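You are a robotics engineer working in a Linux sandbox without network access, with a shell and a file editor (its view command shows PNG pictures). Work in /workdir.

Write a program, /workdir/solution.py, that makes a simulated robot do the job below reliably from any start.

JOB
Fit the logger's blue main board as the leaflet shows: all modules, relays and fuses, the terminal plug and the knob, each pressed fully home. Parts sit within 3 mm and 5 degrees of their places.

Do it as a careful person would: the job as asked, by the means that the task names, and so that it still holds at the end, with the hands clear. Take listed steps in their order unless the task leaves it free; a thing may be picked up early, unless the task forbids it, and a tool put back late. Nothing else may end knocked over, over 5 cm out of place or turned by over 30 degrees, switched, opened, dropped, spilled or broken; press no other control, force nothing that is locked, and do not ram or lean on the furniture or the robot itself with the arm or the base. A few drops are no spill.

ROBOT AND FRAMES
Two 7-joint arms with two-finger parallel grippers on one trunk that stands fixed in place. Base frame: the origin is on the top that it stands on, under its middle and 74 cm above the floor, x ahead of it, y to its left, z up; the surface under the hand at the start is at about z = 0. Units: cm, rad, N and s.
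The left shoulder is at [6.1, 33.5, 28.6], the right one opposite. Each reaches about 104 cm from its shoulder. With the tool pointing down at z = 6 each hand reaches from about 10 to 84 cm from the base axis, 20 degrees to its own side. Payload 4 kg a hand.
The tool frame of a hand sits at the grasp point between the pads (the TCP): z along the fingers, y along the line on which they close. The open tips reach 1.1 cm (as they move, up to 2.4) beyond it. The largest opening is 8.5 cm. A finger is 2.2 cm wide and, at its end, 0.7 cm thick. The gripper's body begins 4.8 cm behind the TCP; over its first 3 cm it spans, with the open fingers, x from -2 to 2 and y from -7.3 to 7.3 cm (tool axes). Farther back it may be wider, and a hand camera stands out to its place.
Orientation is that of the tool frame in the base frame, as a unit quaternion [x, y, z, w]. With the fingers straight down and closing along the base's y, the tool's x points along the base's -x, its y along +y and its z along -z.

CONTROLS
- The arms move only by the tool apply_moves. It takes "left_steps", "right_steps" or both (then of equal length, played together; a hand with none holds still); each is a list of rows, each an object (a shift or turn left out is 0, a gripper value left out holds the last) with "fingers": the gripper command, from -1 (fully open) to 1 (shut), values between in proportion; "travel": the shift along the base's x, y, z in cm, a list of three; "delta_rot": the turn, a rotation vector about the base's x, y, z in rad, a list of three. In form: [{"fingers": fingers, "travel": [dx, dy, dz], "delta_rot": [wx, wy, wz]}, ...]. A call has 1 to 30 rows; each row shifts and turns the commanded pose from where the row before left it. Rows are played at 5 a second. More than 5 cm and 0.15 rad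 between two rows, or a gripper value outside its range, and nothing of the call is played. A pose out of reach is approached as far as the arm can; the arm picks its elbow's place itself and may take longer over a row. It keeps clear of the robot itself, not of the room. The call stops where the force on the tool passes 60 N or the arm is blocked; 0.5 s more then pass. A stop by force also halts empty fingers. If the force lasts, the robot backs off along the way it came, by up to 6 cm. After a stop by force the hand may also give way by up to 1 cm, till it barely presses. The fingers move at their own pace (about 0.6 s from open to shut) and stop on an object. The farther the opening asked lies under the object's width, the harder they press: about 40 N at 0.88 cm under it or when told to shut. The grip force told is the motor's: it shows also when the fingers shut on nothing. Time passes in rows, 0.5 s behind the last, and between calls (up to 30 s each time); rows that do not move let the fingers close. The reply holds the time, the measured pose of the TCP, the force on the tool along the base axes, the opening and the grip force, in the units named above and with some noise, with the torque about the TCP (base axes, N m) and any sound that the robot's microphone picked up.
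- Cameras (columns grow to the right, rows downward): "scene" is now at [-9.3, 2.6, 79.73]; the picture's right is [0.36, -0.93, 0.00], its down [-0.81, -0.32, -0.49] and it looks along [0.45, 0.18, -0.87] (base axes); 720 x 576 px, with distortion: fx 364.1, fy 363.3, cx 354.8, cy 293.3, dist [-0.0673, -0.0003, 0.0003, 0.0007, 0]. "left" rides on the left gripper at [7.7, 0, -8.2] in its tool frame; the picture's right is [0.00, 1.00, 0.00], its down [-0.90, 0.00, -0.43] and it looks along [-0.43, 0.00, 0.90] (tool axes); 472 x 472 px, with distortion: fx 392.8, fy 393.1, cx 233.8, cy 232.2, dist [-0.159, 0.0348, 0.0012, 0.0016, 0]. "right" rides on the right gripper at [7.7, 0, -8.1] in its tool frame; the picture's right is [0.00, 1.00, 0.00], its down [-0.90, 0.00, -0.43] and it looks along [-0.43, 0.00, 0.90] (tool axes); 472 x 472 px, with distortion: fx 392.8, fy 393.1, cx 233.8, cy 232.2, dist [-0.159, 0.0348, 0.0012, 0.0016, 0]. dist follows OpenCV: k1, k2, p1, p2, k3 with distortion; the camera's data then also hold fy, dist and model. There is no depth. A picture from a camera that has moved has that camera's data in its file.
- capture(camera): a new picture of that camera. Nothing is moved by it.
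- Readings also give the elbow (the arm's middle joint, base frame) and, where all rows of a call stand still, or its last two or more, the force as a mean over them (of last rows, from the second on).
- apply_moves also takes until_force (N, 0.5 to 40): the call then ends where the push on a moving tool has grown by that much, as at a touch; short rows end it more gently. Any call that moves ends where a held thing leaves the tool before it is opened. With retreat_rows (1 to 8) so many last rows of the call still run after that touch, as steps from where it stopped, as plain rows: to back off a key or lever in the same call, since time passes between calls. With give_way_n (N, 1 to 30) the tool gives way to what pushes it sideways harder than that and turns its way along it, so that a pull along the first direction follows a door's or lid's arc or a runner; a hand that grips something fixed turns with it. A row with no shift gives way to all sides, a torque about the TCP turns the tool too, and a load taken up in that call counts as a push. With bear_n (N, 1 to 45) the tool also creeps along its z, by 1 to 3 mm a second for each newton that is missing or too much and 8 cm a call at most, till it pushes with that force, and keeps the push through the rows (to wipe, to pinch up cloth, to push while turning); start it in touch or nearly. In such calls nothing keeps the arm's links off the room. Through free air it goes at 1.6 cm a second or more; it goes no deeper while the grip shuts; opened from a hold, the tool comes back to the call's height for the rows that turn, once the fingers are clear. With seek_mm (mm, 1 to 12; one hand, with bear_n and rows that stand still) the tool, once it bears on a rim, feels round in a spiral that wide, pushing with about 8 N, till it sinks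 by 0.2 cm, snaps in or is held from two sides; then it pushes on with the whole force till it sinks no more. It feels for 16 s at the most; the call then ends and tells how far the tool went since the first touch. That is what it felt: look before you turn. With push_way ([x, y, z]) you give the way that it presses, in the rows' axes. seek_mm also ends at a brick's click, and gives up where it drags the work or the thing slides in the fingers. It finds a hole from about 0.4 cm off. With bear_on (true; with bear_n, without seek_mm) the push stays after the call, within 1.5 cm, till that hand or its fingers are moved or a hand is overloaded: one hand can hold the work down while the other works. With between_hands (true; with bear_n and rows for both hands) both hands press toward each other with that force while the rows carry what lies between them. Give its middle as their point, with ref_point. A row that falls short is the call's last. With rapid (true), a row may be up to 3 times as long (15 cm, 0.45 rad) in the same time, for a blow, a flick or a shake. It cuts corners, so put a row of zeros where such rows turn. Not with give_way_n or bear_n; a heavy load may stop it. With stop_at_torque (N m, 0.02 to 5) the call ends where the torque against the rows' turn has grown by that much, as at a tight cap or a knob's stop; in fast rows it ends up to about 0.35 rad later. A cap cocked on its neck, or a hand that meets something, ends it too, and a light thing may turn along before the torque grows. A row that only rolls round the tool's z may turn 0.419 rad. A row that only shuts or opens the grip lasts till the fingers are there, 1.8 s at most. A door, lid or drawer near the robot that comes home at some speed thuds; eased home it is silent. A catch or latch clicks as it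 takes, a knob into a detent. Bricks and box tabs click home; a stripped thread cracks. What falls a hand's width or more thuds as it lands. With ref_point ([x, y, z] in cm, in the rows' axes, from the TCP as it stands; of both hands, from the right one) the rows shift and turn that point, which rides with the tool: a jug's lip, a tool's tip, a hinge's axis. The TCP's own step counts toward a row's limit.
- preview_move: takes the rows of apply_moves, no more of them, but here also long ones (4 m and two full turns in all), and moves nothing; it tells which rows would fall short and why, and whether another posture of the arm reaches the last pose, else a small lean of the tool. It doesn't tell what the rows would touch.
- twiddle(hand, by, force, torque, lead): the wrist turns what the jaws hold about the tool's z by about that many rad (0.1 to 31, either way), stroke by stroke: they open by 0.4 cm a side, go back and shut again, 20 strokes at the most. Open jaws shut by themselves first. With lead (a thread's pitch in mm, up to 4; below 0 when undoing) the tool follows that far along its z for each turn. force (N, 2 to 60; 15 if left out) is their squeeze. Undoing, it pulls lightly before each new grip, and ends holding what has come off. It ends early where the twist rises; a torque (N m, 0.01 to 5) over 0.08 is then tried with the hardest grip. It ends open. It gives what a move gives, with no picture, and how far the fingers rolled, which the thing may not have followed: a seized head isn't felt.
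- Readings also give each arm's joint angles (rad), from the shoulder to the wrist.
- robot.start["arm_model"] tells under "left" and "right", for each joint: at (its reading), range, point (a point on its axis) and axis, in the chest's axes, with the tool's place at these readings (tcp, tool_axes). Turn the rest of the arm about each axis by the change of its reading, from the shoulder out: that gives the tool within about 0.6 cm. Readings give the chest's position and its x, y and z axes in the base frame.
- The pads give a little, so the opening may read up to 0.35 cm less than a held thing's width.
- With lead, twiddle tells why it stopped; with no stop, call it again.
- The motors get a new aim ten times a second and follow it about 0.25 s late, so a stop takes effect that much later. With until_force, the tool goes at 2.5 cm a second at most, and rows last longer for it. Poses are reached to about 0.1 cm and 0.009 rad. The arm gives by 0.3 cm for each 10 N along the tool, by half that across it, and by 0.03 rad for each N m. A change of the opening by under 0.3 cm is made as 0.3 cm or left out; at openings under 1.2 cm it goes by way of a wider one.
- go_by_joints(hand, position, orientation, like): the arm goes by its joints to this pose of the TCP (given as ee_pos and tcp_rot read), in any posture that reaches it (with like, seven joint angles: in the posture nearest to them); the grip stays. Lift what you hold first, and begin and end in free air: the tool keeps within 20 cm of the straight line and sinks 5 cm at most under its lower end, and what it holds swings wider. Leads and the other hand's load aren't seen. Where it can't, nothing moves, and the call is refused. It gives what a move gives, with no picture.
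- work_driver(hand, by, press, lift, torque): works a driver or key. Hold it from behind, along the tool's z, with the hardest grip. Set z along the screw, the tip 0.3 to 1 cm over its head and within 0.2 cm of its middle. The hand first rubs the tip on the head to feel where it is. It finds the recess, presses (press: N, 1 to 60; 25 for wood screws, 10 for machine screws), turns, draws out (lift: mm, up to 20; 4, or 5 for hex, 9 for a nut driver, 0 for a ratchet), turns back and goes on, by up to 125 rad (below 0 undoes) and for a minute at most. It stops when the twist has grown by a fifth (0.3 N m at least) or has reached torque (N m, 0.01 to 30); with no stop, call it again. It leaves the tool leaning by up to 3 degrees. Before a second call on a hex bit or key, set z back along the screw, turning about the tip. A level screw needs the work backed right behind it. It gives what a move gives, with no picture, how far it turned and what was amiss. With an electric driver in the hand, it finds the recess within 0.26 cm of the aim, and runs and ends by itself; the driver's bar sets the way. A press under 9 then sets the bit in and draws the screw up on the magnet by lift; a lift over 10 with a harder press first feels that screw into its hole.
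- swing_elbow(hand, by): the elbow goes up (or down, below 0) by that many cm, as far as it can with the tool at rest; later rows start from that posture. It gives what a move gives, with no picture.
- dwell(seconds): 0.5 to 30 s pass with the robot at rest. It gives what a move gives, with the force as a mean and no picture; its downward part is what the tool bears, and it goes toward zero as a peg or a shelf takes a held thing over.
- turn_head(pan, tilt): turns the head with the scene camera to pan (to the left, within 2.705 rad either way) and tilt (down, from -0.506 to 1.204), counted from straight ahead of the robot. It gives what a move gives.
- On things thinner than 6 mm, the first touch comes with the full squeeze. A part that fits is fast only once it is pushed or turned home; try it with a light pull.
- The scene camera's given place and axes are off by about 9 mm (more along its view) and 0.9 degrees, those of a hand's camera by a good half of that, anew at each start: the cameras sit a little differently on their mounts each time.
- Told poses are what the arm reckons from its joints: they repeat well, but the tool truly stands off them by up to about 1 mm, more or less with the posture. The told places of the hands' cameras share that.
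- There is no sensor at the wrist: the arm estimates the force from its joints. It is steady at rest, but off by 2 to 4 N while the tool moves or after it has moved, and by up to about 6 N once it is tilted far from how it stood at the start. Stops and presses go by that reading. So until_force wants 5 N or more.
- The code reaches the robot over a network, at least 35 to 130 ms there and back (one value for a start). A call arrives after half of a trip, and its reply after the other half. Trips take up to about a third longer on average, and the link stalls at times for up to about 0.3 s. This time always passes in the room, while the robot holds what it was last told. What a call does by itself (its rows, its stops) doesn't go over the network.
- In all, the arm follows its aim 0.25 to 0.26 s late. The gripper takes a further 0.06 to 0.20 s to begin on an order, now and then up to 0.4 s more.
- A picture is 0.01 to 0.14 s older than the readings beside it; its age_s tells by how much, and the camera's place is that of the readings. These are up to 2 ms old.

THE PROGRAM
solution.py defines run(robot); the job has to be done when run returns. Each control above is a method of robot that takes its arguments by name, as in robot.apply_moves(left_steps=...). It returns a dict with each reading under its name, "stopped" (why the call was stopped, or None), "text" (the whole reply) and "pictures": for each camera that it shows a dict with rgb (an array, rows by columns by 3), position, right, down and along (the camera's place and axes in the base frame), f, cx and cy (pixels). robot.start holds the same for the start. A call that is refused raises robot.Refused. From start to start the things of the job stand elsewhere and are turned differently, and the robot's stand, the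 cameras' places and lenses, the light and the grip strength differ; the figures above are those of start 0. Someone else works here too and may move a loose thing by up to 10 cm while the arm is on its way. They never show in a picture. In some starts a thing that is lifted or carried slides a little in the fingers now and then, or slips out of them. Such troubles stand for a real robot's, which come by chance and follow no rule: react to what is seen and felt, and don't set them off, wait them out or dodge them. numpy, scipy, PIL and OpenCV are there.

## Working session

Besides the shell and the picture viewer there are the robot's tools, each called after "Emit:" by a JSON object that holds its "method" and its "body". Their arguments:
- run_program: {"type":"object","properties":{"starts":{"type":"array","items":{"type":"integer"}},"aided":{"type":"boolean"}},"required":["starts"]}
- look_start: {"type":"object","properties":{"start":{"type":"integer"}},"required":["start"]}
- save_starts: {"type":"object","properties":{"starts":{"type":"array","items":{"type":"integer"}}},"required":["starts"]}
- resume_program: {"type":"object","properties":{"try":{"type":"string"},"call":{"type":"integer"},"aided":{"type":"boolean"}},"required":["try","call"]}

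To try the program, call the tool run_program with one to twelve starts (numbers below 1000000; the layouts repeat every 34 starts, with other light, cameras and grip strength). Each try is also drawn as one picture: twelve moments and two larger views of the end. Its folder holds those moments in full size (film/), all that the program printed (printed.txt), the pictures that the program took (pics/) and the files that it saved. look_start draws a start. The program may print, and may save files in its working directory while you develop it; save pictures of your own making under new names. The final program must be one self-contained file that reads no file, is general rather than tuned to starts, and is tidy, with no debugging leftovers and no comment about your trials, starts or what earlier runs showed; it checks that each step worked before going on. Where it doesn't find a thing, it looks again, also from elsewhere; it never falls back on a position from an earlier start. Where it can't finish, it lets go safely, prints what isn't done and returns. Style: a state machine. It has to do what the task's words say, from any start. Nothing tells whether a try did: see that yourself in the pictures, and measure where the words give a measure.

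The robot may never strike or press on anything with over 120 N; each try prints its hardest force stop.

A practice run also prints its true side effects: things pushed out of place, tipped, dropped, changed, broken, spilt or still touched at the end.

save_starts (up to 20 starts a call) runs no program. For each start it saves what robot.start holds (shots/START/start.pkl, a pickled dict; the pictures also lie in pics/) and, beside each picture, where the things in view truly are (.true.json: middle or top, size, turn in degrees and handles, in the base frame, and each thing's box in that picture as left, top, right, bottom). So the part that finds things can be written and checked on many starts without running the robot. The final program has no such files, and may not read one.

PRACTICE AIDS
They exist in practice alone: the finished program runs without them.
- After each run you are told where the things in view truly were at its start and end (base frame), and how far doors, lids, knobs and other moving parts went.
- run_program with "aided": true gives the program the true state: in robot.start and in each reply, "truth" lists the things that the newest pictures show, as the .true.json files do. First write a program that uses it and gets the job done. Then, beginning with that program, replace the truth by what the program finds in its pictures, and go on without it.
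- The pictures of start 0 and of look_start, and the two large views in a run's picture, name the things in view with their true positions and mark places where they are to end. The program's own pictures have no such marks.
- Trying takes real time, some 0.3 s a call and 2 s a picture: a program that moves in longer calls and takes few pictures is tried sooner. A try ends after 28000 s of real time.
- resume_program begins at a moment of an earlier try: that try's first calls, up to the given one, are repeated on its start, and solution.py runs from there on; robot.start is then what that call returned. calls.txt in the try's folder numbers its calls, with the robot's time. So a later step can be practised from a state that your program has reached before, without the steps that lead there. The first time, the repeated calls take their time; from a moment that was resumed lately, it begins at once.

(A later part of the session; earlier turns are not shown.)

View /workdir/viz/ov0.png

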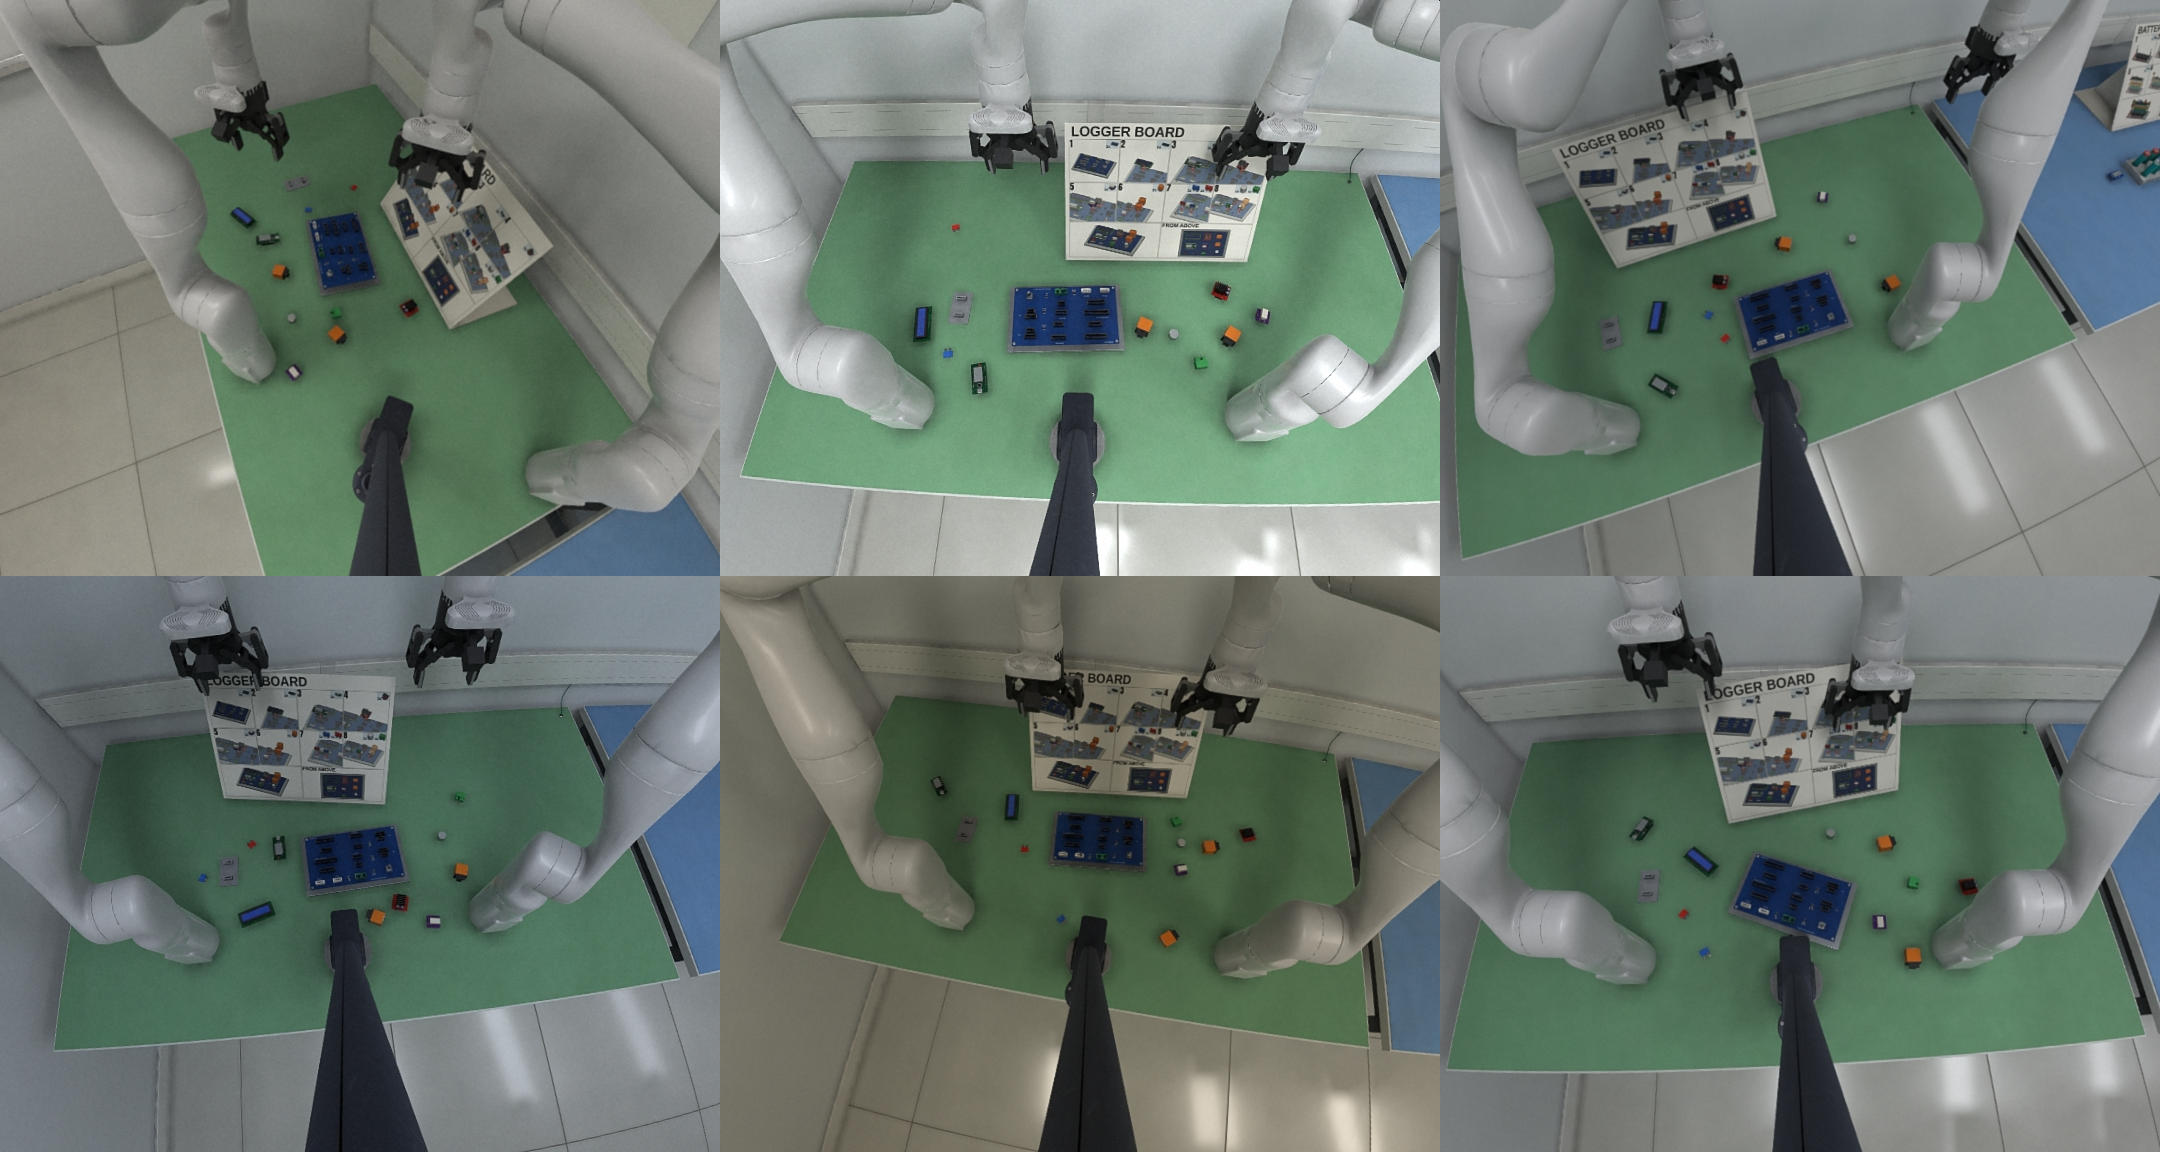

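```bash
cd /workdir; grep -E '^--|board|leaflet|stand' dev/ov.txt | sed 's/\[24.4, 15.4, 4.3\]//; s/\[42.0, 19.3, 26.5\]//; s/\[4.4, 7.6, 1.2\]//; s/\[\]//' | awk '/^--/{printf "\n%s",$0; next}{printf " |%s",$0}' | sed 's/  */ /g; s/blue main //; s/logger //; s/fuse //' ; echo; grep -v '^--' dev/ov.txt | sed -E 's/ \[[^]]*\]//; s/\] -?[0-9.]+ /] /' | sort | uniq -c
```

```text
-- 0 [39.71, 43.6, 29.43] [36.87, 7.42, 34.28] [0.37, 1.061] [-9.3 2.6 79.73] [-0.0, -0.0, 28.58] | board [40.9, 26.6, 2.1] -145.0 0 | leaflet [51.6, 1.3, 13.3] -137.0 0 | stand [59.4, 48.8, 0.6] -135.0 0 
-- 1 [44.33, 12.16, 25.63] [45.52, -29.76, 24.6] [0.028, 1.096] [-9.09 0.19 79.47] [-0.01, -0.01, 28.58] | board [25.8, 3.4, 2.1] 93.0 0 | leaflet [50.4, -16.9, 13.3] -89.0 0 | stand [27.5, 26.5, 0.6] -90.0 0 
-- 2 [54.11, -4.96, 29.38] [44.95, -60.28, 25.55] [-0.339, 1.148] [-9.87 -2.15 79.14] [0.0, -0.01, 28.59] | board [18.4, -9.7, 2.1] -91.0 0 | leaflet [54.0, 6.7, 13.3] -88.0 0 
-- 3 [43.27, 15.77, 34.6] [40.57, -21.7, 34.87] [-0.105, 1.201] [-9.98 -0.63 78.8 ] [0.02, -0.01, 28.55] | board [22.3, -3.6, 2.1] -87.0 0 | leaflet [49.4, 6.0, 13.3] -99.0 0 | stand [22.5, 26.5, 0.6] -90.0 0 
-- 4 [43.0, 16.05, 27.66] [43.49, -14.96, 29.12] [0.171, 1.201] [-10.03 1.04 78.81] [-0.0, 0.01, 28.59] | board [29.7, 1.8, 2.1] -85.0 0 | leaflet [53.8, 2.0, 13.3] -84.0 0 | stand [27.5, 36.5, 0.6] -90.0 0 
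-- 5 [42.82, 16.77, 34.0] [43.67, -14.41, 24.47] [-0.03, 1.159] [-9.59 -0.19 79.07] [0.01, 0.0, 28.57] | board [18.1, -0.3, 2.1] -112.0 0 | leaflet [50.6, -4.8, 13.3] -79.0 0 | stand [22.5, 31.5, 0.6] -90.0 0 
-- 6 [43.03, 16.31, 26.18] [43.22, -15.56, 30.81] [-0.11, 1.201] [-9.98 -0.66 78.8 ] [-0.0, -0.02, 28.56] | board [21.2, -1.6, 2.1] 97.0 0 | leaflet [56.1, 3.5, 13.3] -84.0 0 | stand [27.5, 31.5, 0.6] -90.0 0 
-- 7 [42.79, 16.88, 25.28] [42.13, -18.46, 32.67] [0.005, 1.103] [-9.130e+00 4.000e-02 7.943e+01] [-0.01, 0.0, 28.58] | board [26.9, -2.1, 2.1] -90.0 0 | leaflet [55.8, 2.9, 13.3] -86.0 0 | stand [27.5, 36.5, 0.6] -90.0 0 
-- 8 [54.32, 0.49, 33.18] [44.84, -43.23, 29.32] [-0.307, 1.147] [-9.79 -1.96 79.15] [0.0, -0.02, 28.58] | board [25.7, -14.1, 2.1] -171.0 0 | leaflet [56.3, -0.1, 13.3] -83.0 0 
-- 9 [42.34, 34.05, 30.97] [37.49, -3.71, 34.01] [0.354, 0.965] [-8.59 2.75 80.45] [-0.01, 0.0, 28.58] | board [45.7, 12.2, 2.1] -150.0 0 | leaflet [49.8, -25.0, 13.3] -177.0 0 
-- 10 [54.11, -4.64, 32.03] [41.7, -47.15, 31.08] [-0.712, 1.154] [-11.12 -4.22 79.1 ] [0.02, -0.01, 28.59] | board [23.2, -18.6, 2.1] -100.0 0 | leaflet [49.8, -24.6, 13.3] -95.0 0 
-- 11 [43.17, 15.89, 33.34] [45.05, -30.47, 32.73] [-0.396, 1.201] [-10.41 -2.33 78.8 ] [0.02, 0.0, 28.57] | board [31.0, -1.5, 2.1] -91.0 0 | leaflet [53.2, -9.4, 13.3] -84.0 0 | stand [27.5, 26.5, 0.6] -90.0 0 
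-- 12 [41.71, 19.39, 27.1] [43.6, -14.71, 28.89] [-0.058, 1.112] [-9.22 -0.38 79.37] [0.01, -0.01, 28.59] | board [25.2, 5.7, 2.1] 59.0 0 | leaflet [54.9, 1.7, 13.3] -84.0 0 | stand [15.9, 39.8, 0.6] -108.0 0 
-- 13 [53.0, 36.51, 27.01] [44.71, -10.8, 29.87] [0.26, 1.122] [-9.52 1.73 79.3 ] [-0.01, -0.0, 28.57] | board [22.5, 5.2, 2.1] -156.0 0 | leaflet [54.9, 9.1, 13.3] -95.0 0 | stand [27.5, 36.5, 0.6] -90.0 0 
-- 14 [54.24, -3.47, 31.96] [42.41, -62.18, 31.23] [-0.201, 1.143] [-9.61 -1.31 79.16] [0.01, -0.0, 28.58] | board [27.5, -15.0, 2.1] -90.0 0 | leaflet [50.0, -14.9, 13.3] -91.0 0 
-- 15 [37.52, -3.24, 25.61] [48.5, -57.53, 25.09] [-0.38, 1.07] [-9.38 -2.65 79.67] [-0.01, -0.01, 28.58] | board [27.5, -25.0, 2.1] -90.0 0 | stand [27.5, 6.5, 0.6] -90.0 0 | leaflet [56.3, -29.8, 13.3] -88.0 0 
-- 16 [53.88, -7.04, 31.23] [39.72, -48.5, 30.36] [-0.267, 1.166] [-9.88 -1.67 79.02] [0.01, 0.01, 28.6] | board [27.5, -14.5, 2.1] -89.0 0 | leaflet [55.4, -13.2, 13.3] -98.0 0 
-- 17 [37.36, -4.35, 25.09] [43.78, -63.2, 25.95] [-0.419, 1.143] [-10.03 -2.65 79.16] [-0.0, 0.0, 28.58] | board [29.6, -21.4, 2.1] -95.0 0 | stand [27.5, 6.5, 0.6] -90.0 0 | leaflet [55.2, -24.0, 13.3] -91.0 0 
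-- 18 [44.56, 11.27, 31.55] [46.45, -37.57, 26.57] [-0.093, 1.086] [-9.03 -0.65 79.56] [-0.03, -0.0, 28.57] | board [26.5, -7.2, 2.1] -91.0 0 | leaflet [54.5, -13.5, 13.3] -91.0 0 | stand [27.5, 26.5, 0.6] -90.0 0 
-- 19 [55.33, 45.07, 24.52] [53.68, -8.54, 28.32] [0.264, 1.045] [-8.94 1.91 79.85] [0.0, 0.01, 28.56] | board [22.3, 10.9, 2.1] 171.0 0 | leaflet [54.7, 15.6, 13.3] -86.0 0 | stand [27.5, 36.5, 0.6] -90.0 0 
-- 20 [50.08, 37.76, 26.55] [36.86, -7.33, 32.41] [0.063, 1.138] [-9.42 0.42 79.2 ] [-0.0, -0.01, 28.57] | board [25.4, 5.9, 2.1] -88.0 0 | leaflet [56.1, 5.5, 13.3] -80.0 0 | stand [27.5, 36.5, 0.6] -90.0 0 
-- 21 [37.43, -3.74, 24.68] [20.98, -78.17, 28.39] [-0.539, 1.082] [-9.97 -3.61 79.58] [0.01, -0.0, 28.58] | board [28.9, -21.0, 2.1] -88.0 0 | stand [27.5, 6.5, 0.6] -90.0 0 | leaflet [54.1, -31.7, 13.3] -85.0 0 
-- 22 [50.65, 19.71, 26.71] [50.36, -20.5, 28.81] [-0.079, 1.201] [-9.96 -0.48 78.81] [-0.02, 0.0, 28.57] | board [30.0, 1.4, 2.1] -103.0 0 | leaflet [54.8, 6.4, 13.3] -92.0 0 | stand [27.5, 36.5, 0.6] -90.0 0 
-- 23 [44.24, 60.84, 26.0] [45.26, 8.16, 31.66] [0.346, 1.178] [-10.13 2.11 78.94] [0.02, -0.01, 28.57] | board [22.7, 29.1, 2.1] -106.0 0 | stand [27.5, 56.5, 0.6] -90.0 0 | leaflet [54.3, 30.1, 13.3] -82.0 0 
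-- 24 [38.48, 25.18, 32.75] [43.66, -14.49, 27.48] [0.206, 1.168] [-9.8 1.3 79.01] [0.02, 0.0, 28.59] | board [17.8, 7.1, 2.1] -93.0 0 | leaflet [55.1, 3.6, 13.3] -81.0 0 | stand [27.5, 36.5, 0.6] -90.0 0 
-- 25 [44.92, 9.96, 27.8] [42.07, -34.38, 26.8] [-0.045, 1.197] [-9.92 -0.28 78.83] [-0.02, -0.02, 28.57] | board [30.7, 3.1, 2.1] -95.0 0 | leaflet [54.8, 4.3, 13.3] -96.0 0 | stand [27.5, 36.5, 0.6] -90.0 0 
-- 26 [43.53, 14.87, 30.19] [44.01, -13.29, 29.36] [0.117, 1.073] [-8.95 0.82 79.64] [0.01, 0.02, 28.59] | board [18.4, 7.9, 2.1] 79.0 0 | leaflet [55.2, 8.0, 13.3] -84.0 0 | stand [27.5, 36.5, 0.6] -90.0 0 
-- 27 [41.9, 18.9, 34.37] [36.88, -7.28, 33.14] [0.248, 1.201] [-10.14 1.48 78.81] [-0.01, -0.01, 28.57] | board [30.1, 8.0, 2.1] -102.0 0 | leaflet [56.4, 9.5, 13.3] -89.0 0 | stand [27.5, 41.5, 0.6] -90.0 0 
-- 28 [47.33, 26.71, 24.85] [43.88, -13.91, 34.95] [-0.204, 1.201] [-10.07 -1.23 78.8 ] [0.02, -0.03, 28.59] | board [30.6, 6.1, 2.1] 85.0 0 | leaflet [55.3, 11.4, 13.3] -85.0 0 | stand [27.5, 36.5, 0.6] -90.0 0 
-- 29 [42.7, 17.03, 25.76] [48.1, -25.31, 24.44] [-0.037, 1.133] [-9.38 -0.25 79.23] [0.01, -0.01, 28.58] | board [28.1, -3.8, 2.1] -88.0 0 | leaflet [55.7, -1.2, 13.3] -81.0 0 | stand [27.5, 26.5, 0.6] -90.0 0 
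-- 30 [54.05, 5.69, 33.86] [41.6, -40.11, 29.83] [-0.354, 1.121] [-9.7 -2.33 79.32] [0.02, 0.01, 28.57] | board [29.1, -15.5, 2.1] -90.0 0 | leaflet [54.9, -5.5, 13.3] -82.0 0 
-- 31 [48.65, 39.44, 27.37] [53.52, -9.46, 24.84] [0.106, 1.058] [-8.82 0.77 79.76] [0.0, 0.01, 28.57] | board [42.9, 10.4, 2.1] 164.0 0 | leaflet [48.2, -23.7, 13.3] -179.0 0 | stand [76.5, 2.5, 0.6] 180.0 0 
-- 32 [46.02, 28.93, 31.62] [43.49, -14.82, 33.08] [-0.045, 1.164] [-9.65 -0.29 79.02] [-0.02, -0.0, 28.58] | board [30.6, 4.6, 2.1] -91.0 0 | leaflet [55.5, -0.2, 13.3] -89.0 0 | stand [27.5, 36.5, 0.6] -90.0 0 
-- 33 [45.24, -8.25, 33.92] [42.05, -46.51, 26.46] [-0.6, 1.201] [-11. -3.42 78.81] [-0.0, 0.01, 28.56] | board [21.7, -15.2, 2.1] -7.0 0 | leaflet [51.8, -19.3, 13.3] -104.0 0 
     32     blue blade fuse [1.9, 0.5, 1.9] 88 []
     34     blue main board [24.4, 15.4, 4.3] 0 []
     33     controller module [6.2, 3.0, 1.8] 0 []
     33     display module [8.0, 3.6, 1.9] 0 []
     26     fuse stand [4.4, 7.6, 1.2] 0 []
     33     green terminal plug [2.4, 1.5, 2.3] 90 []
     34     logger leaflet [42.0, 19.3, 26.5] 0 []
     66     orange relay [2.8, 2.2, 3.9] 90 []
     34     purple shunt module [3.0, 2.8, 2.0] 0 []
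      1     red blade fuse [1.9, 0.5, 1.9] 74 []
     33     red blade fuse [1.9, 0.5, 1.9] 88 []
     31     red driver module [3.6, 3.6, 2.7] 0 []
     34     silver knob [2.0, 2.0, 1.7] 0 []
```

```bash
cd /workdir; cat > dev/map.py <<'E'
import pickle,numpy as np,cv2
allt=pickle.load(open('dev/allt.pkl','rb'))
col={'blue main board':(200,80,0),'display module':(255,150,0),'controller module':(0,100,0),'red driver module':(0,0,180),'purple shunt module':(180,0,150),'orange relay':(0,140,255),'red blade fuse':(0,0,255),'blue blade fuse':(255,0,0),'green terminal plug':(0,200,0),'silver knob':(120,120,120),'logger leaflet':(200,200,200),'fuse stand':(80,80,80)}
ims=[]
S=2.2
for s in range(34):
    im=np.full((220,330,3),255,np.uint8)
    P=lambda x,y:(int(165-y*S),int(190-x*S))
    for y in(33,-33): cv2.circle(im,P(6,y),int(6*S),(0,0,0),1)
    cv2.circle(im,P(0,0),int(5*S),(0,0,0),1)
    for t in sorted(allt[s],key=lambda t:-t['size'][0]):
        a=np.radians(t['yaw']);u=np.array([np.cos(a),np.sin(a)]);v=np.array([-u[1],u[0]]);c=np.array(t['centre'][:2])
        sx,sy=t['size'][0],t['size'][2 if t['tilt']>45 else 1]
        pts=np.array([P(*(c+i*u*sx/2+j*v*sy/2)) for i,j in((1,1),(1,-1),(-1,-1),(-1,1))])
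        cv2.fillPoly(im,[pts],col[t['name']])
        if 'board' in t['name']: cv2.line(im,P(*c),P(*(c+v*7)),(255,255,255),2)
    cv2.putText(im,str(s),(5,20),0,.6,(0,0,0),2);cv2.rectangle(im,(0,0),(329,219),(0,0,0),1)
    ims.append(im)
ims+= [ims[0]*0]*2
cv2.imwrite('viz/map.png',np.vstack([np.hstack(ims[i:i+6]) for i in range(0,36,6)]))
E
python3 dev/map.py
```

```text
(no output)
```

View /workdir/viz/map.png

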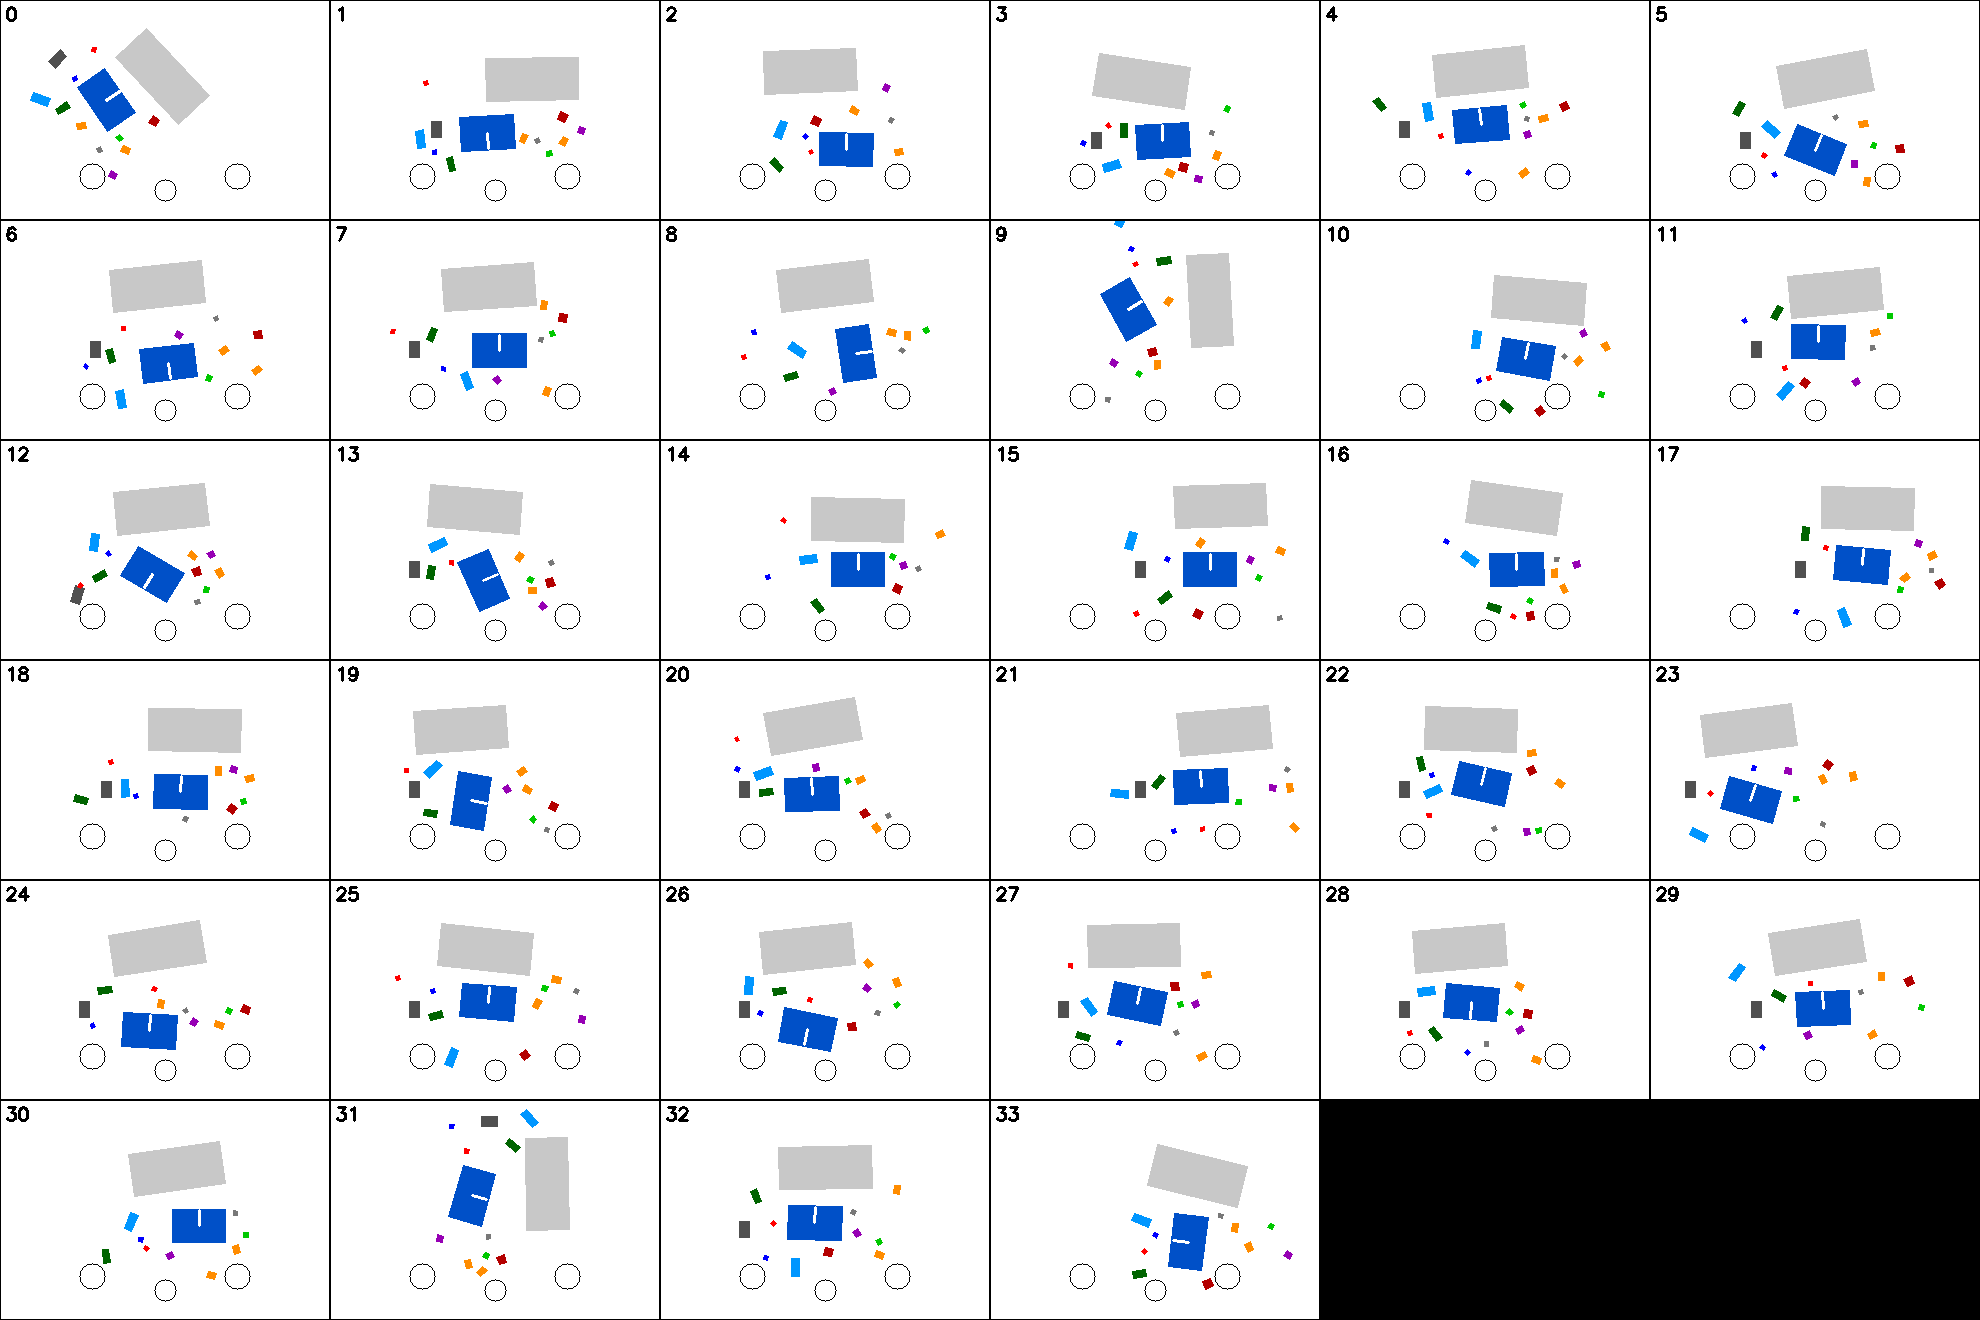

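```bash
cd /workdir; cat > dev/base.py <<'E'
import numpy as np, pickle, time
from scipy.spatial.transform import Rotation as Rot
def Rz(a): return Rot.from_rotvec([0,0,a]).as_matrix()
DOWN=np.diag([-1.,1,-1])
CAMP=np.array([7.7,0,-8.2]); CAMR=np.array([[0,1,0],[-.9028,0,-.4302],[-.4302,0,.9028]]).T
def look_pose(target,along,down_hint,dist):
    a=np.array(along,float);a/=np.linalg.norm(a)
    d=np.array(down_hint,float);d-=a*(d@a);d/=np.linalg.norm(d)
    r=np.cross(d,a); Rc=np.stack([r,d,a],1); R=Rc@CAMR.T
    R=Rot.from_matrix(R).as_matrix()
    return np.array(target)-a*dist-R@CAMP,R
class B:
    def __init__(s,robot):
        s.r=robot;s.last=robot.start;s.log=[]
    def pose(s,h): return np.array(s.last[h+'_ee_pos']),Rot.from_quat(s.last[h+'_tcp_rot']).as_matrix()
    def move(s,h,p,R=None,f=None,step=4.,rstep=.14,**kw):
        p0,R0=s.pose(h)
        if R is None:R=R0
        d=np.array(p)-p0;w=Rot.from_matrix(R@R0.T).as_rotvec()
        n=max(1,int(np.ceil(max(np.linalg.norm(d)/step,np.linalg.norm(w)/rstep))))
        row={'travel':(d/n).tolist(),'delta_rot':(w/n).tolist()}
        if f is not None: row['fingers']=f
        k=n
        while k>0:
            s.last=s.r.apply_moves(**{h+'_steps':[row]*min(k,30)},**kw);k-=30
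            if s.last['stopped']: print('STOP',s.last['stopped']);break
        p1,R1=s.pose(h)
        print(h,'->',np.round(p,2),'err',np.round(p1-p,2),np.round(Rot.from_matrix(R1@R.T).as_rotvec(),3),'t',s.last['time'],'pics',list(s.last.get('pictures',{})))
        return s.last
    def cap(s,c,tag=''):
        o=s.r.capture(camera=c); s.log.append((tag,c,o)); return o
    def save(s,n='log.pkl'): pickle.dump(s.log,open(n,'wb'))
E
cat > solution.py <<'E'
import sys,os
sys.path.insert(0,'/workdir/dev')
from base import *
def run(robot):
    print(os.getcwd())
    b=B(robot)
    T={t['name']:t for t in robot.start['truth']}
    print(robot.start['truth'])
    L=T['logger leaflet'];c=np.array(L['centre']);a=np.radians(L['yaw'])
    u=np.array([np.cos(a),np.sin(a),0]);v=np.array([-u[1],u[0],0])
    n=v*np.sin(.95)-np.array([0,0,1])*np.cos(.95); up=v*np.cos(.95)+np.array([0,0,1])*np.sin(.95)
    b.move('left',[35,40,35])
    o=b.move('right',[30,-20,35])
    print(o['text'])
    p,R=look_pose(c,n,up,36)
    b.move('right',p,R); o=b.cap('right','all'); print(o['text'])
    for j in (7,-1.5,-9):
        for i in (-14,-5,5,14):
            p,R=look_pose(c+u*i+up*j,n,up,20)
            b.move('right',p,R); b.cap('right',f'{i}_{j}')
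    b.save()
E
```

```text
(no output)
```

Emit:
{"method": "run_program", "body": {"starts": [1], "aided": true}}

```text
start 1: the program ran to its end; ended at 33 s after 28 calls; force stops 0; side effects: none; picture: runs/004_start1/film.png
truly, at the start (base frame, cm): blue main board middle [25.8, 3.4, 2.1], turned 93.0 degrees; display module middle [23.1, 33.9, 0.9], turned 8.0 degrees; controller module middle [11.8, 20.0, 0.9], turned -168.0 degrees; red driver module middle [33.1, -30.9, 1.4], turned -114.0 degrees; purple shunt module middle [27.2, -39.2, 1.0], turned 161.0 degrees; orange relay middle [23.5, -13.1, 1.1], turned 67.0 degrees; orange relay middle [22.0, -31.3, 1.1], turned 56.0 degrees; red blade fuse middle [48.8, 31.3, 0.2], turned 105.0 degrees; blue blade fuse middle [17.1, 27.5, 0.2], turned -79.0 degrees; green terminal plug middle [16.5, -24.6, 0.8], turned -82.0 degrees; silver knob middle [22.4, -19.4, 0.9], turned -155.0 degrees; logger leaflet middle [50.4, -16.9, 13.3], turned -89.0 degrees; fuse stand middle [27.5, 26.5, 0.6], turned -90.0 degrees
truly, at the end (base frame, cm): blue main board middle [25.8, 3.4, 2.1], turned 93.0 degrees; display module middle [23.1, 33.9, 0.9], turned 8.0 degrees; controller module middle [11.8, 20.0, 0.9], turned -168.0 degrees; red driver module middle [33.1, -30.9, 1.4], turned -114.0 degrees; orange relay middle [23.5, -13.1, 1.1], turned 67.0 degrees; orange relay middle [22.0, -31.3, 1.1], turned 56.0 degrees; red blade fuse middle [48.8, 31.3, 0.2], turned 105.0 degrees; blue blade fuse middle [17.1, 27.5, 0.2], turned -79.0 degrees; green terminal plug middle [16.5, -24.6, 0.8], turned -82.0 degrees; silver knob middle [22.4, -19.4, 0.9], turned -155.0 degrees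; logger leaflet middle [50.4, -16.9, 13.3], turned -89.0 degrees; fuse stand middle [27.5, 26.5, 0.6], turned -90.0 degrees
e': [22.4, -19.4, 0.9], 'size': [2.0, 2.0, 1.7], 'yaw': -155.0, 'tilt': 0, 'foot_top_z': [0.0, 1.7]}, {'name': 'logger leaflet', 'centre': [50.4, -16.9, 13.3], 'size': [42.0, 19.3, 26.5], 'yaw': -89.0, 'tilt': 0, 'foot_top_z': [0.0, 26.5]}, {'name': 'fuse stand', 'centre': [27.5, 26.5, 0.6], 'size': [4.4, 7.6, 1.2], 'yaw': -90.0, 'tilt': 0, 'foot_top_z': [0.0, 1.2]}]
left -> [35 40 35] err [ 0.02 -0.01 -0.01] [0. 0. 0.] t 4.5 pics []
right -> [ 30 -20  35] err [-0.02 -0.02 -0.01] [0. 0. 0.] t 6.4 pics []
time: 6.4
left_ee_pos: [35.03, 39.97, 34.99]
left_tcp_rot: [0.0, 1.0, 0.0, 0.0]
left_contact_force: [-0.5, -0.6, 0.3]
left_moment: [0.08, -0.22, -0.07]
left_width: 8.51
left_grip_force: 0.1
left_joint angles: [-1.621, 0.307, -1.723, 1.723, 0.304, 1.471, 3.0]
left_elbow: [4.11, 45.0, 68.9]
right_ee_pos: [29.98, -20.02, 34.99]
right_tcp_rot: [0.001, 1.0, 0.0, 0.001]
right_contact_force: [0.1, 0.2, -0.2]
right_moment: [-0.16, -0.04, 0.02]
right_width: 8.51
right_grip_force: 0.2
right_joint angles: [-0.925, 0.449, -1.95, 1.784, 0.417, 1.536, 2.063]
right_elbow: [15.49, -47.99, 66.79]
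right joints allow a turn about the tool's z of: [5.585, -1.745]
chest position: [-0.01, -0.01, 28.58]
chest axes: [[1.0, 0.0, 0.0], [0.0, 1.0, 0.0], [0.0, 0.0, 1.0]]
head pan, tilt: [0.028, 1.096]
right -> [ 31.83 -17.22  30.79] err [-0.03  0.    0.01] [-0.001  0.002  0.003] t 7.8 pics []
taken
right -> [48.67 -2.93 27.18] err [ 0.09 -0.   -0.04] [-0.002  0.002 -0.001] t 9.8 pics []
right -> [ 48.82 -11.93  27.18] err [-0.17 -0.04  0.06] [0.006 0.002 0.001] t 11.0 pics []
right -> [ 49.   -21.93  27.18] err [ 0.01 -0.06 -0.06] [ 0.006 -0.006  0.001] t 12.2 pics []
right -> [ 49.16 -30.92  27.18] err [0.04 2.45 0.05] [-0.008 -0.    -0.001] t 14.5 pics []
right -> [43.72 -3.01 20.27] err [-0.02 -0.09  0.14] [ 0.002  0.002 -0.002] t 17.3 pics []
right -> [ 43.88 -12.01  20.27] err [ 0.03  0.02 -0.16] [ 0.     0.002 -0.003] t 19.2 pics []
right -> [ 44.05 -22.01  20.27] err [-0.02  0.04  0.  ] [ 0.001 -0.004  0.003] t 20.6 pics []
right -> [ 44.21 -31.01  20.27] err [-0.    1.58 -0.01] [-0.005 -0.004  0.002] t 22.3 pics []
right -> [39.36 -3.09 14.17] err [ 0.01 -0.01  0.06] [-0.006  0.004 -0.002] t 25.4 pics []
right -> [ 39.52 -12.09  14.17] err [ 0.01 -0.03 -0.01] [ 0.004 -0.004 -0.002] t 26.8 pics []
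right -> [ 39.69 -22.09  14.17] err [-0.03  0.01  0.04] [0.005 0.002 0.002] t 28.0 pics []
right -> [ 39.85 -31.09  14.17] err [0.18 2.12 0.12] [-0.002  0.002 -0.001] t 33.3 pics []
```

```bash
cd /workdir; ls -R runs/004_start1 | head -60; head -c 300 runs/004_start1/printed.txt; echo; cat runs/004_start1/calls.txt | head -10 | cut -c1-300
```

```text
runs/004_start1:
calls.txt
film
film.png
log.pkl
pics
printed.txt
solution.py

runs/004_start1/film:
00_0s.png
01_6s.png
02_6s.png
03_12s.png
04_17s.png
05_17s.png
06_22s.png
07_22s.png
08_28s.png
09_33s.png
10_33s.png
11_33s.png

runs/004_start1/pics:
000_left.json
000_left.png
000_right.json
000_right.png
000_scene.json
000_scene.png
005_right.json
005_right.png
007_right.json
007_right.png
009_right.json
009_right.png
012_right.json
012_right.png
014_right.json
014_right.png
017_right.json
017_right.png
019_right.json
019_right.png
021_right.json
021_right.png
023_right.json
023_right.png
026_right.json
026_right.png
028_right.json
028_right.png
031_right.json
031_right.png
034_right.json
034_right.png
/workdir/runs/004_start1
[{'name': 'blue main board', 'centre': [25.8, 3.4, 2.1], 'size': [24.4, 15.4, 4.3], 'yaw': 93.0, 'tilt': 0, 'foot_top_z': [0.0, 4.3]}, {'name': 'display module', 'centre': [23.1, 33.9, 0.9], 'size': [8.0, 3.6, 1.9], 'yaw': 8.0, 'tilt': 0, 'foot_top_z': [0.0, 1.9]}, {'name': 
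1 4.5 s apply_moves
2 6.4 s apply_moves
3 7.8 s apply_moves
4 7.8 s capture
5 9.8 s apply_moves
6 9.9 s capture
7 11.0 s apply_moves
8 11.1 s capture
9 12.2 s apply_moves
10 12.3 s capture
```

```bash
cd /workdir; cat > dev/mont.py <<'E'
import sys,pickle,cv2,numpy as np
def mont(ims,cols,out,scale=1,labels=None):
    ims=[cv2.resize(i,None,fx=scale,fy=scale,interpolation=cv2.INTER_CUBIC) if scale!=1 else i.copy() for i in ims]
    H=max(i.shape[0] for i in ims);W=max(i.shape[1] for i in ims)
    ims=[np.pad(i,((0,H-i.shape[0]),(0,W-i.shape[1]),(0,0))) for i in ims]
    if labels:
        for i,l in zip(ims,labels): cv2.putText(i,str(l),(4,16),0,.5,(255,255,0),1)
    while len(ims)%cols: ims.append(ims[0]*0)
    cv2.imwrite(out,np.vstack([np.hstack(ims[i:i+cols]) for i in range(0,len(ims),cols)])[:,:,::-1])
E
python3 -c "
import sys;sys.path.insert(0,'dev')
from mont import *
L=pickle.load(open('runs/004_start1/log.pkl','rb'))
ims=[o['pictures'][c]['rgb'][::-1,::-1] for t,c,o in L]
mont(ims[1:],4,'viz/a.png')
mont(ims[:1],1,'viz/b.png',2)
print(L[0][2].keys())
"
```

```text
dict_keys(['stopped', 'text', 'taken', 'truth', 'pictures'])
```

View /workdir/viz/a.png

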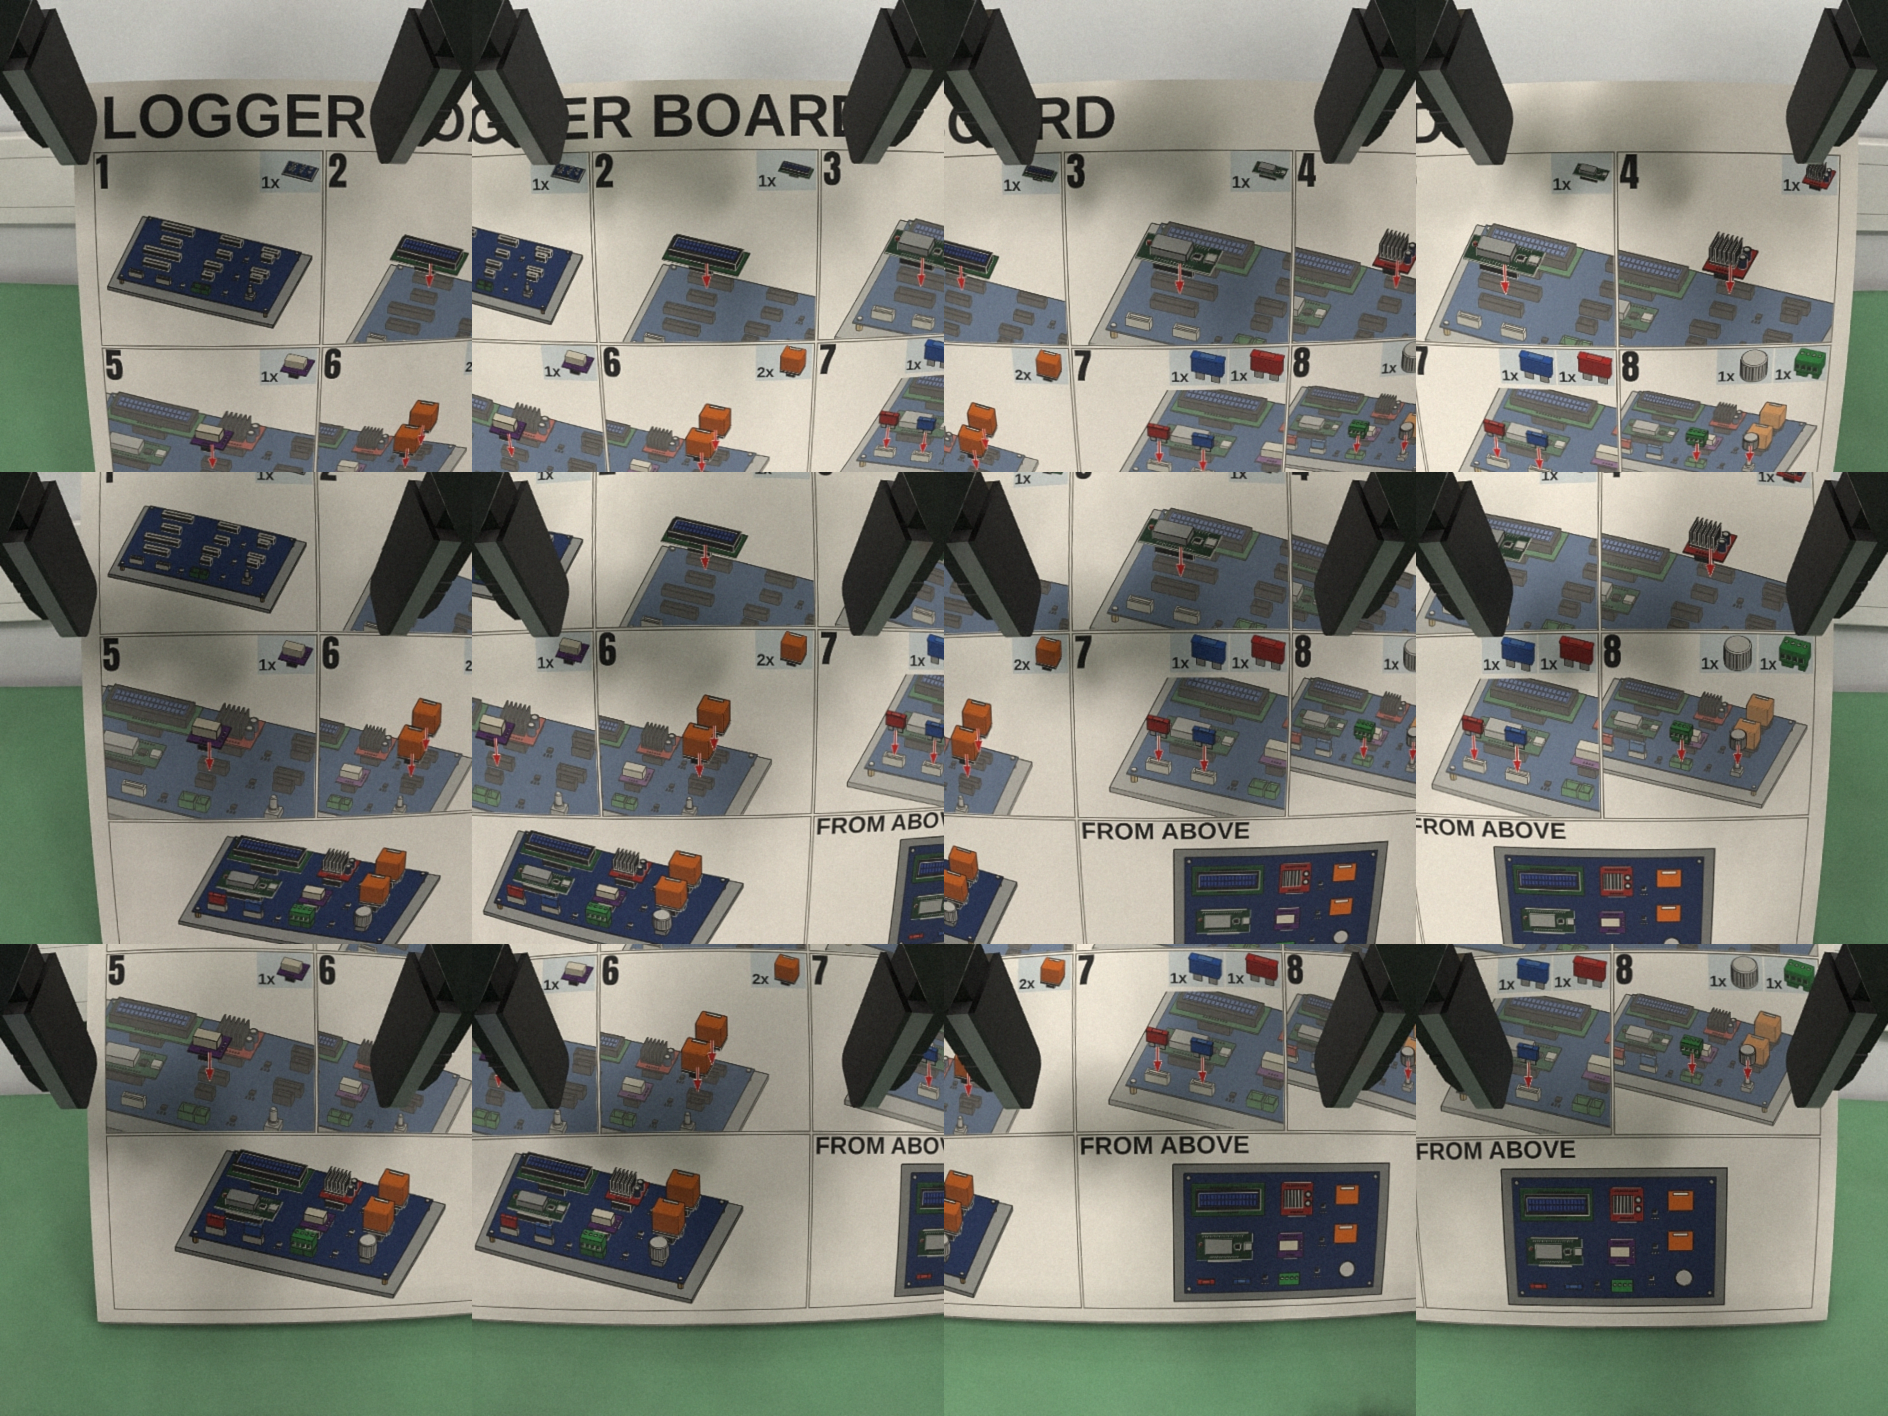

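```bash
cd /workdir; cat > solution.py <<'E'
import sys,os
sys.path.insert(0,'/workdir/dev')
from base import *
def run(robot):
    b=B(robot)
    T={}
    for t in robot.start['truth']: T[t['name']+('2' if t['name'] in T else '')]=t
    L=T['logger leaflet'];c=np.array(L['centre']);a=np.radians(L['yaw'])
    u=np.array([np.cos(a),np.sin(a),0]);v=np.array([-u[1],u[0],0])
    n=v*np.sin(.95)-np.array([0,0,1])*np.cos(.95); up=v*np.cos(.95)+np.array([0,0,1])*np.sin(.95)
    b.move('left',[35,40,35])
    b.move('right',[35,-20,30])
    for i,j in ((10,-11),(-10,-11),(14,1),(5,1)):
        p,R=look_pose(c+u*i+up*j,n,up,15)
        b.move('right',p,R); b.cap('right',f'{i}_{j}')
    b.move('right',[30,-15,20],DOWN)
    c=np.array(T['blue main board']['centre'])
    p,R=look_pose(c+[1,0,0],[0,0,-1],[1,0,0],26); b.move('right',p,R); b.cap('right','board')
    for dx in(4,-3):
      for dy in ((-7,0,7) if dx>0 else (7,0,-7)):
        p,R=look_pose(c+[dx+1,dy,0],[0,0,-1],[1,0,0],15.5); b.move('right',p,R); b.cap('right','boardtop')
    for dy in (-7,0,7):
        p,R=look_pose(c+[0,dy,0],[1,0,-.7],[0,0,1],19); b.move('right',p,R); b.cap('right','boardside')
    b.move('right',[30,-20,20],DOWN)
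    for nm in ['orange relay','silver knob','green terminal plug','orange relay2','red driver module','purple shunt module']:
        c=np.array(T[nm]['centre'])
        p,R=look_pose(c,[0,0,-1],[1,0,0],14); b.move('right',p,R); b.cap('right',nm)
    b.move('right',[35,-30,25],DOWN)
    for nm in ['display module','fuse stand','blue blade fuse','controller module','red blade fuse']:
        c=np.array(T[nm]['centre'])
        p,R=look_pose(c,[0,0,-1],[1,0,0],14.5); b.move('left',p,R); b.cap('left',nm)
    b.save()
E
```

```text
(no output)
```

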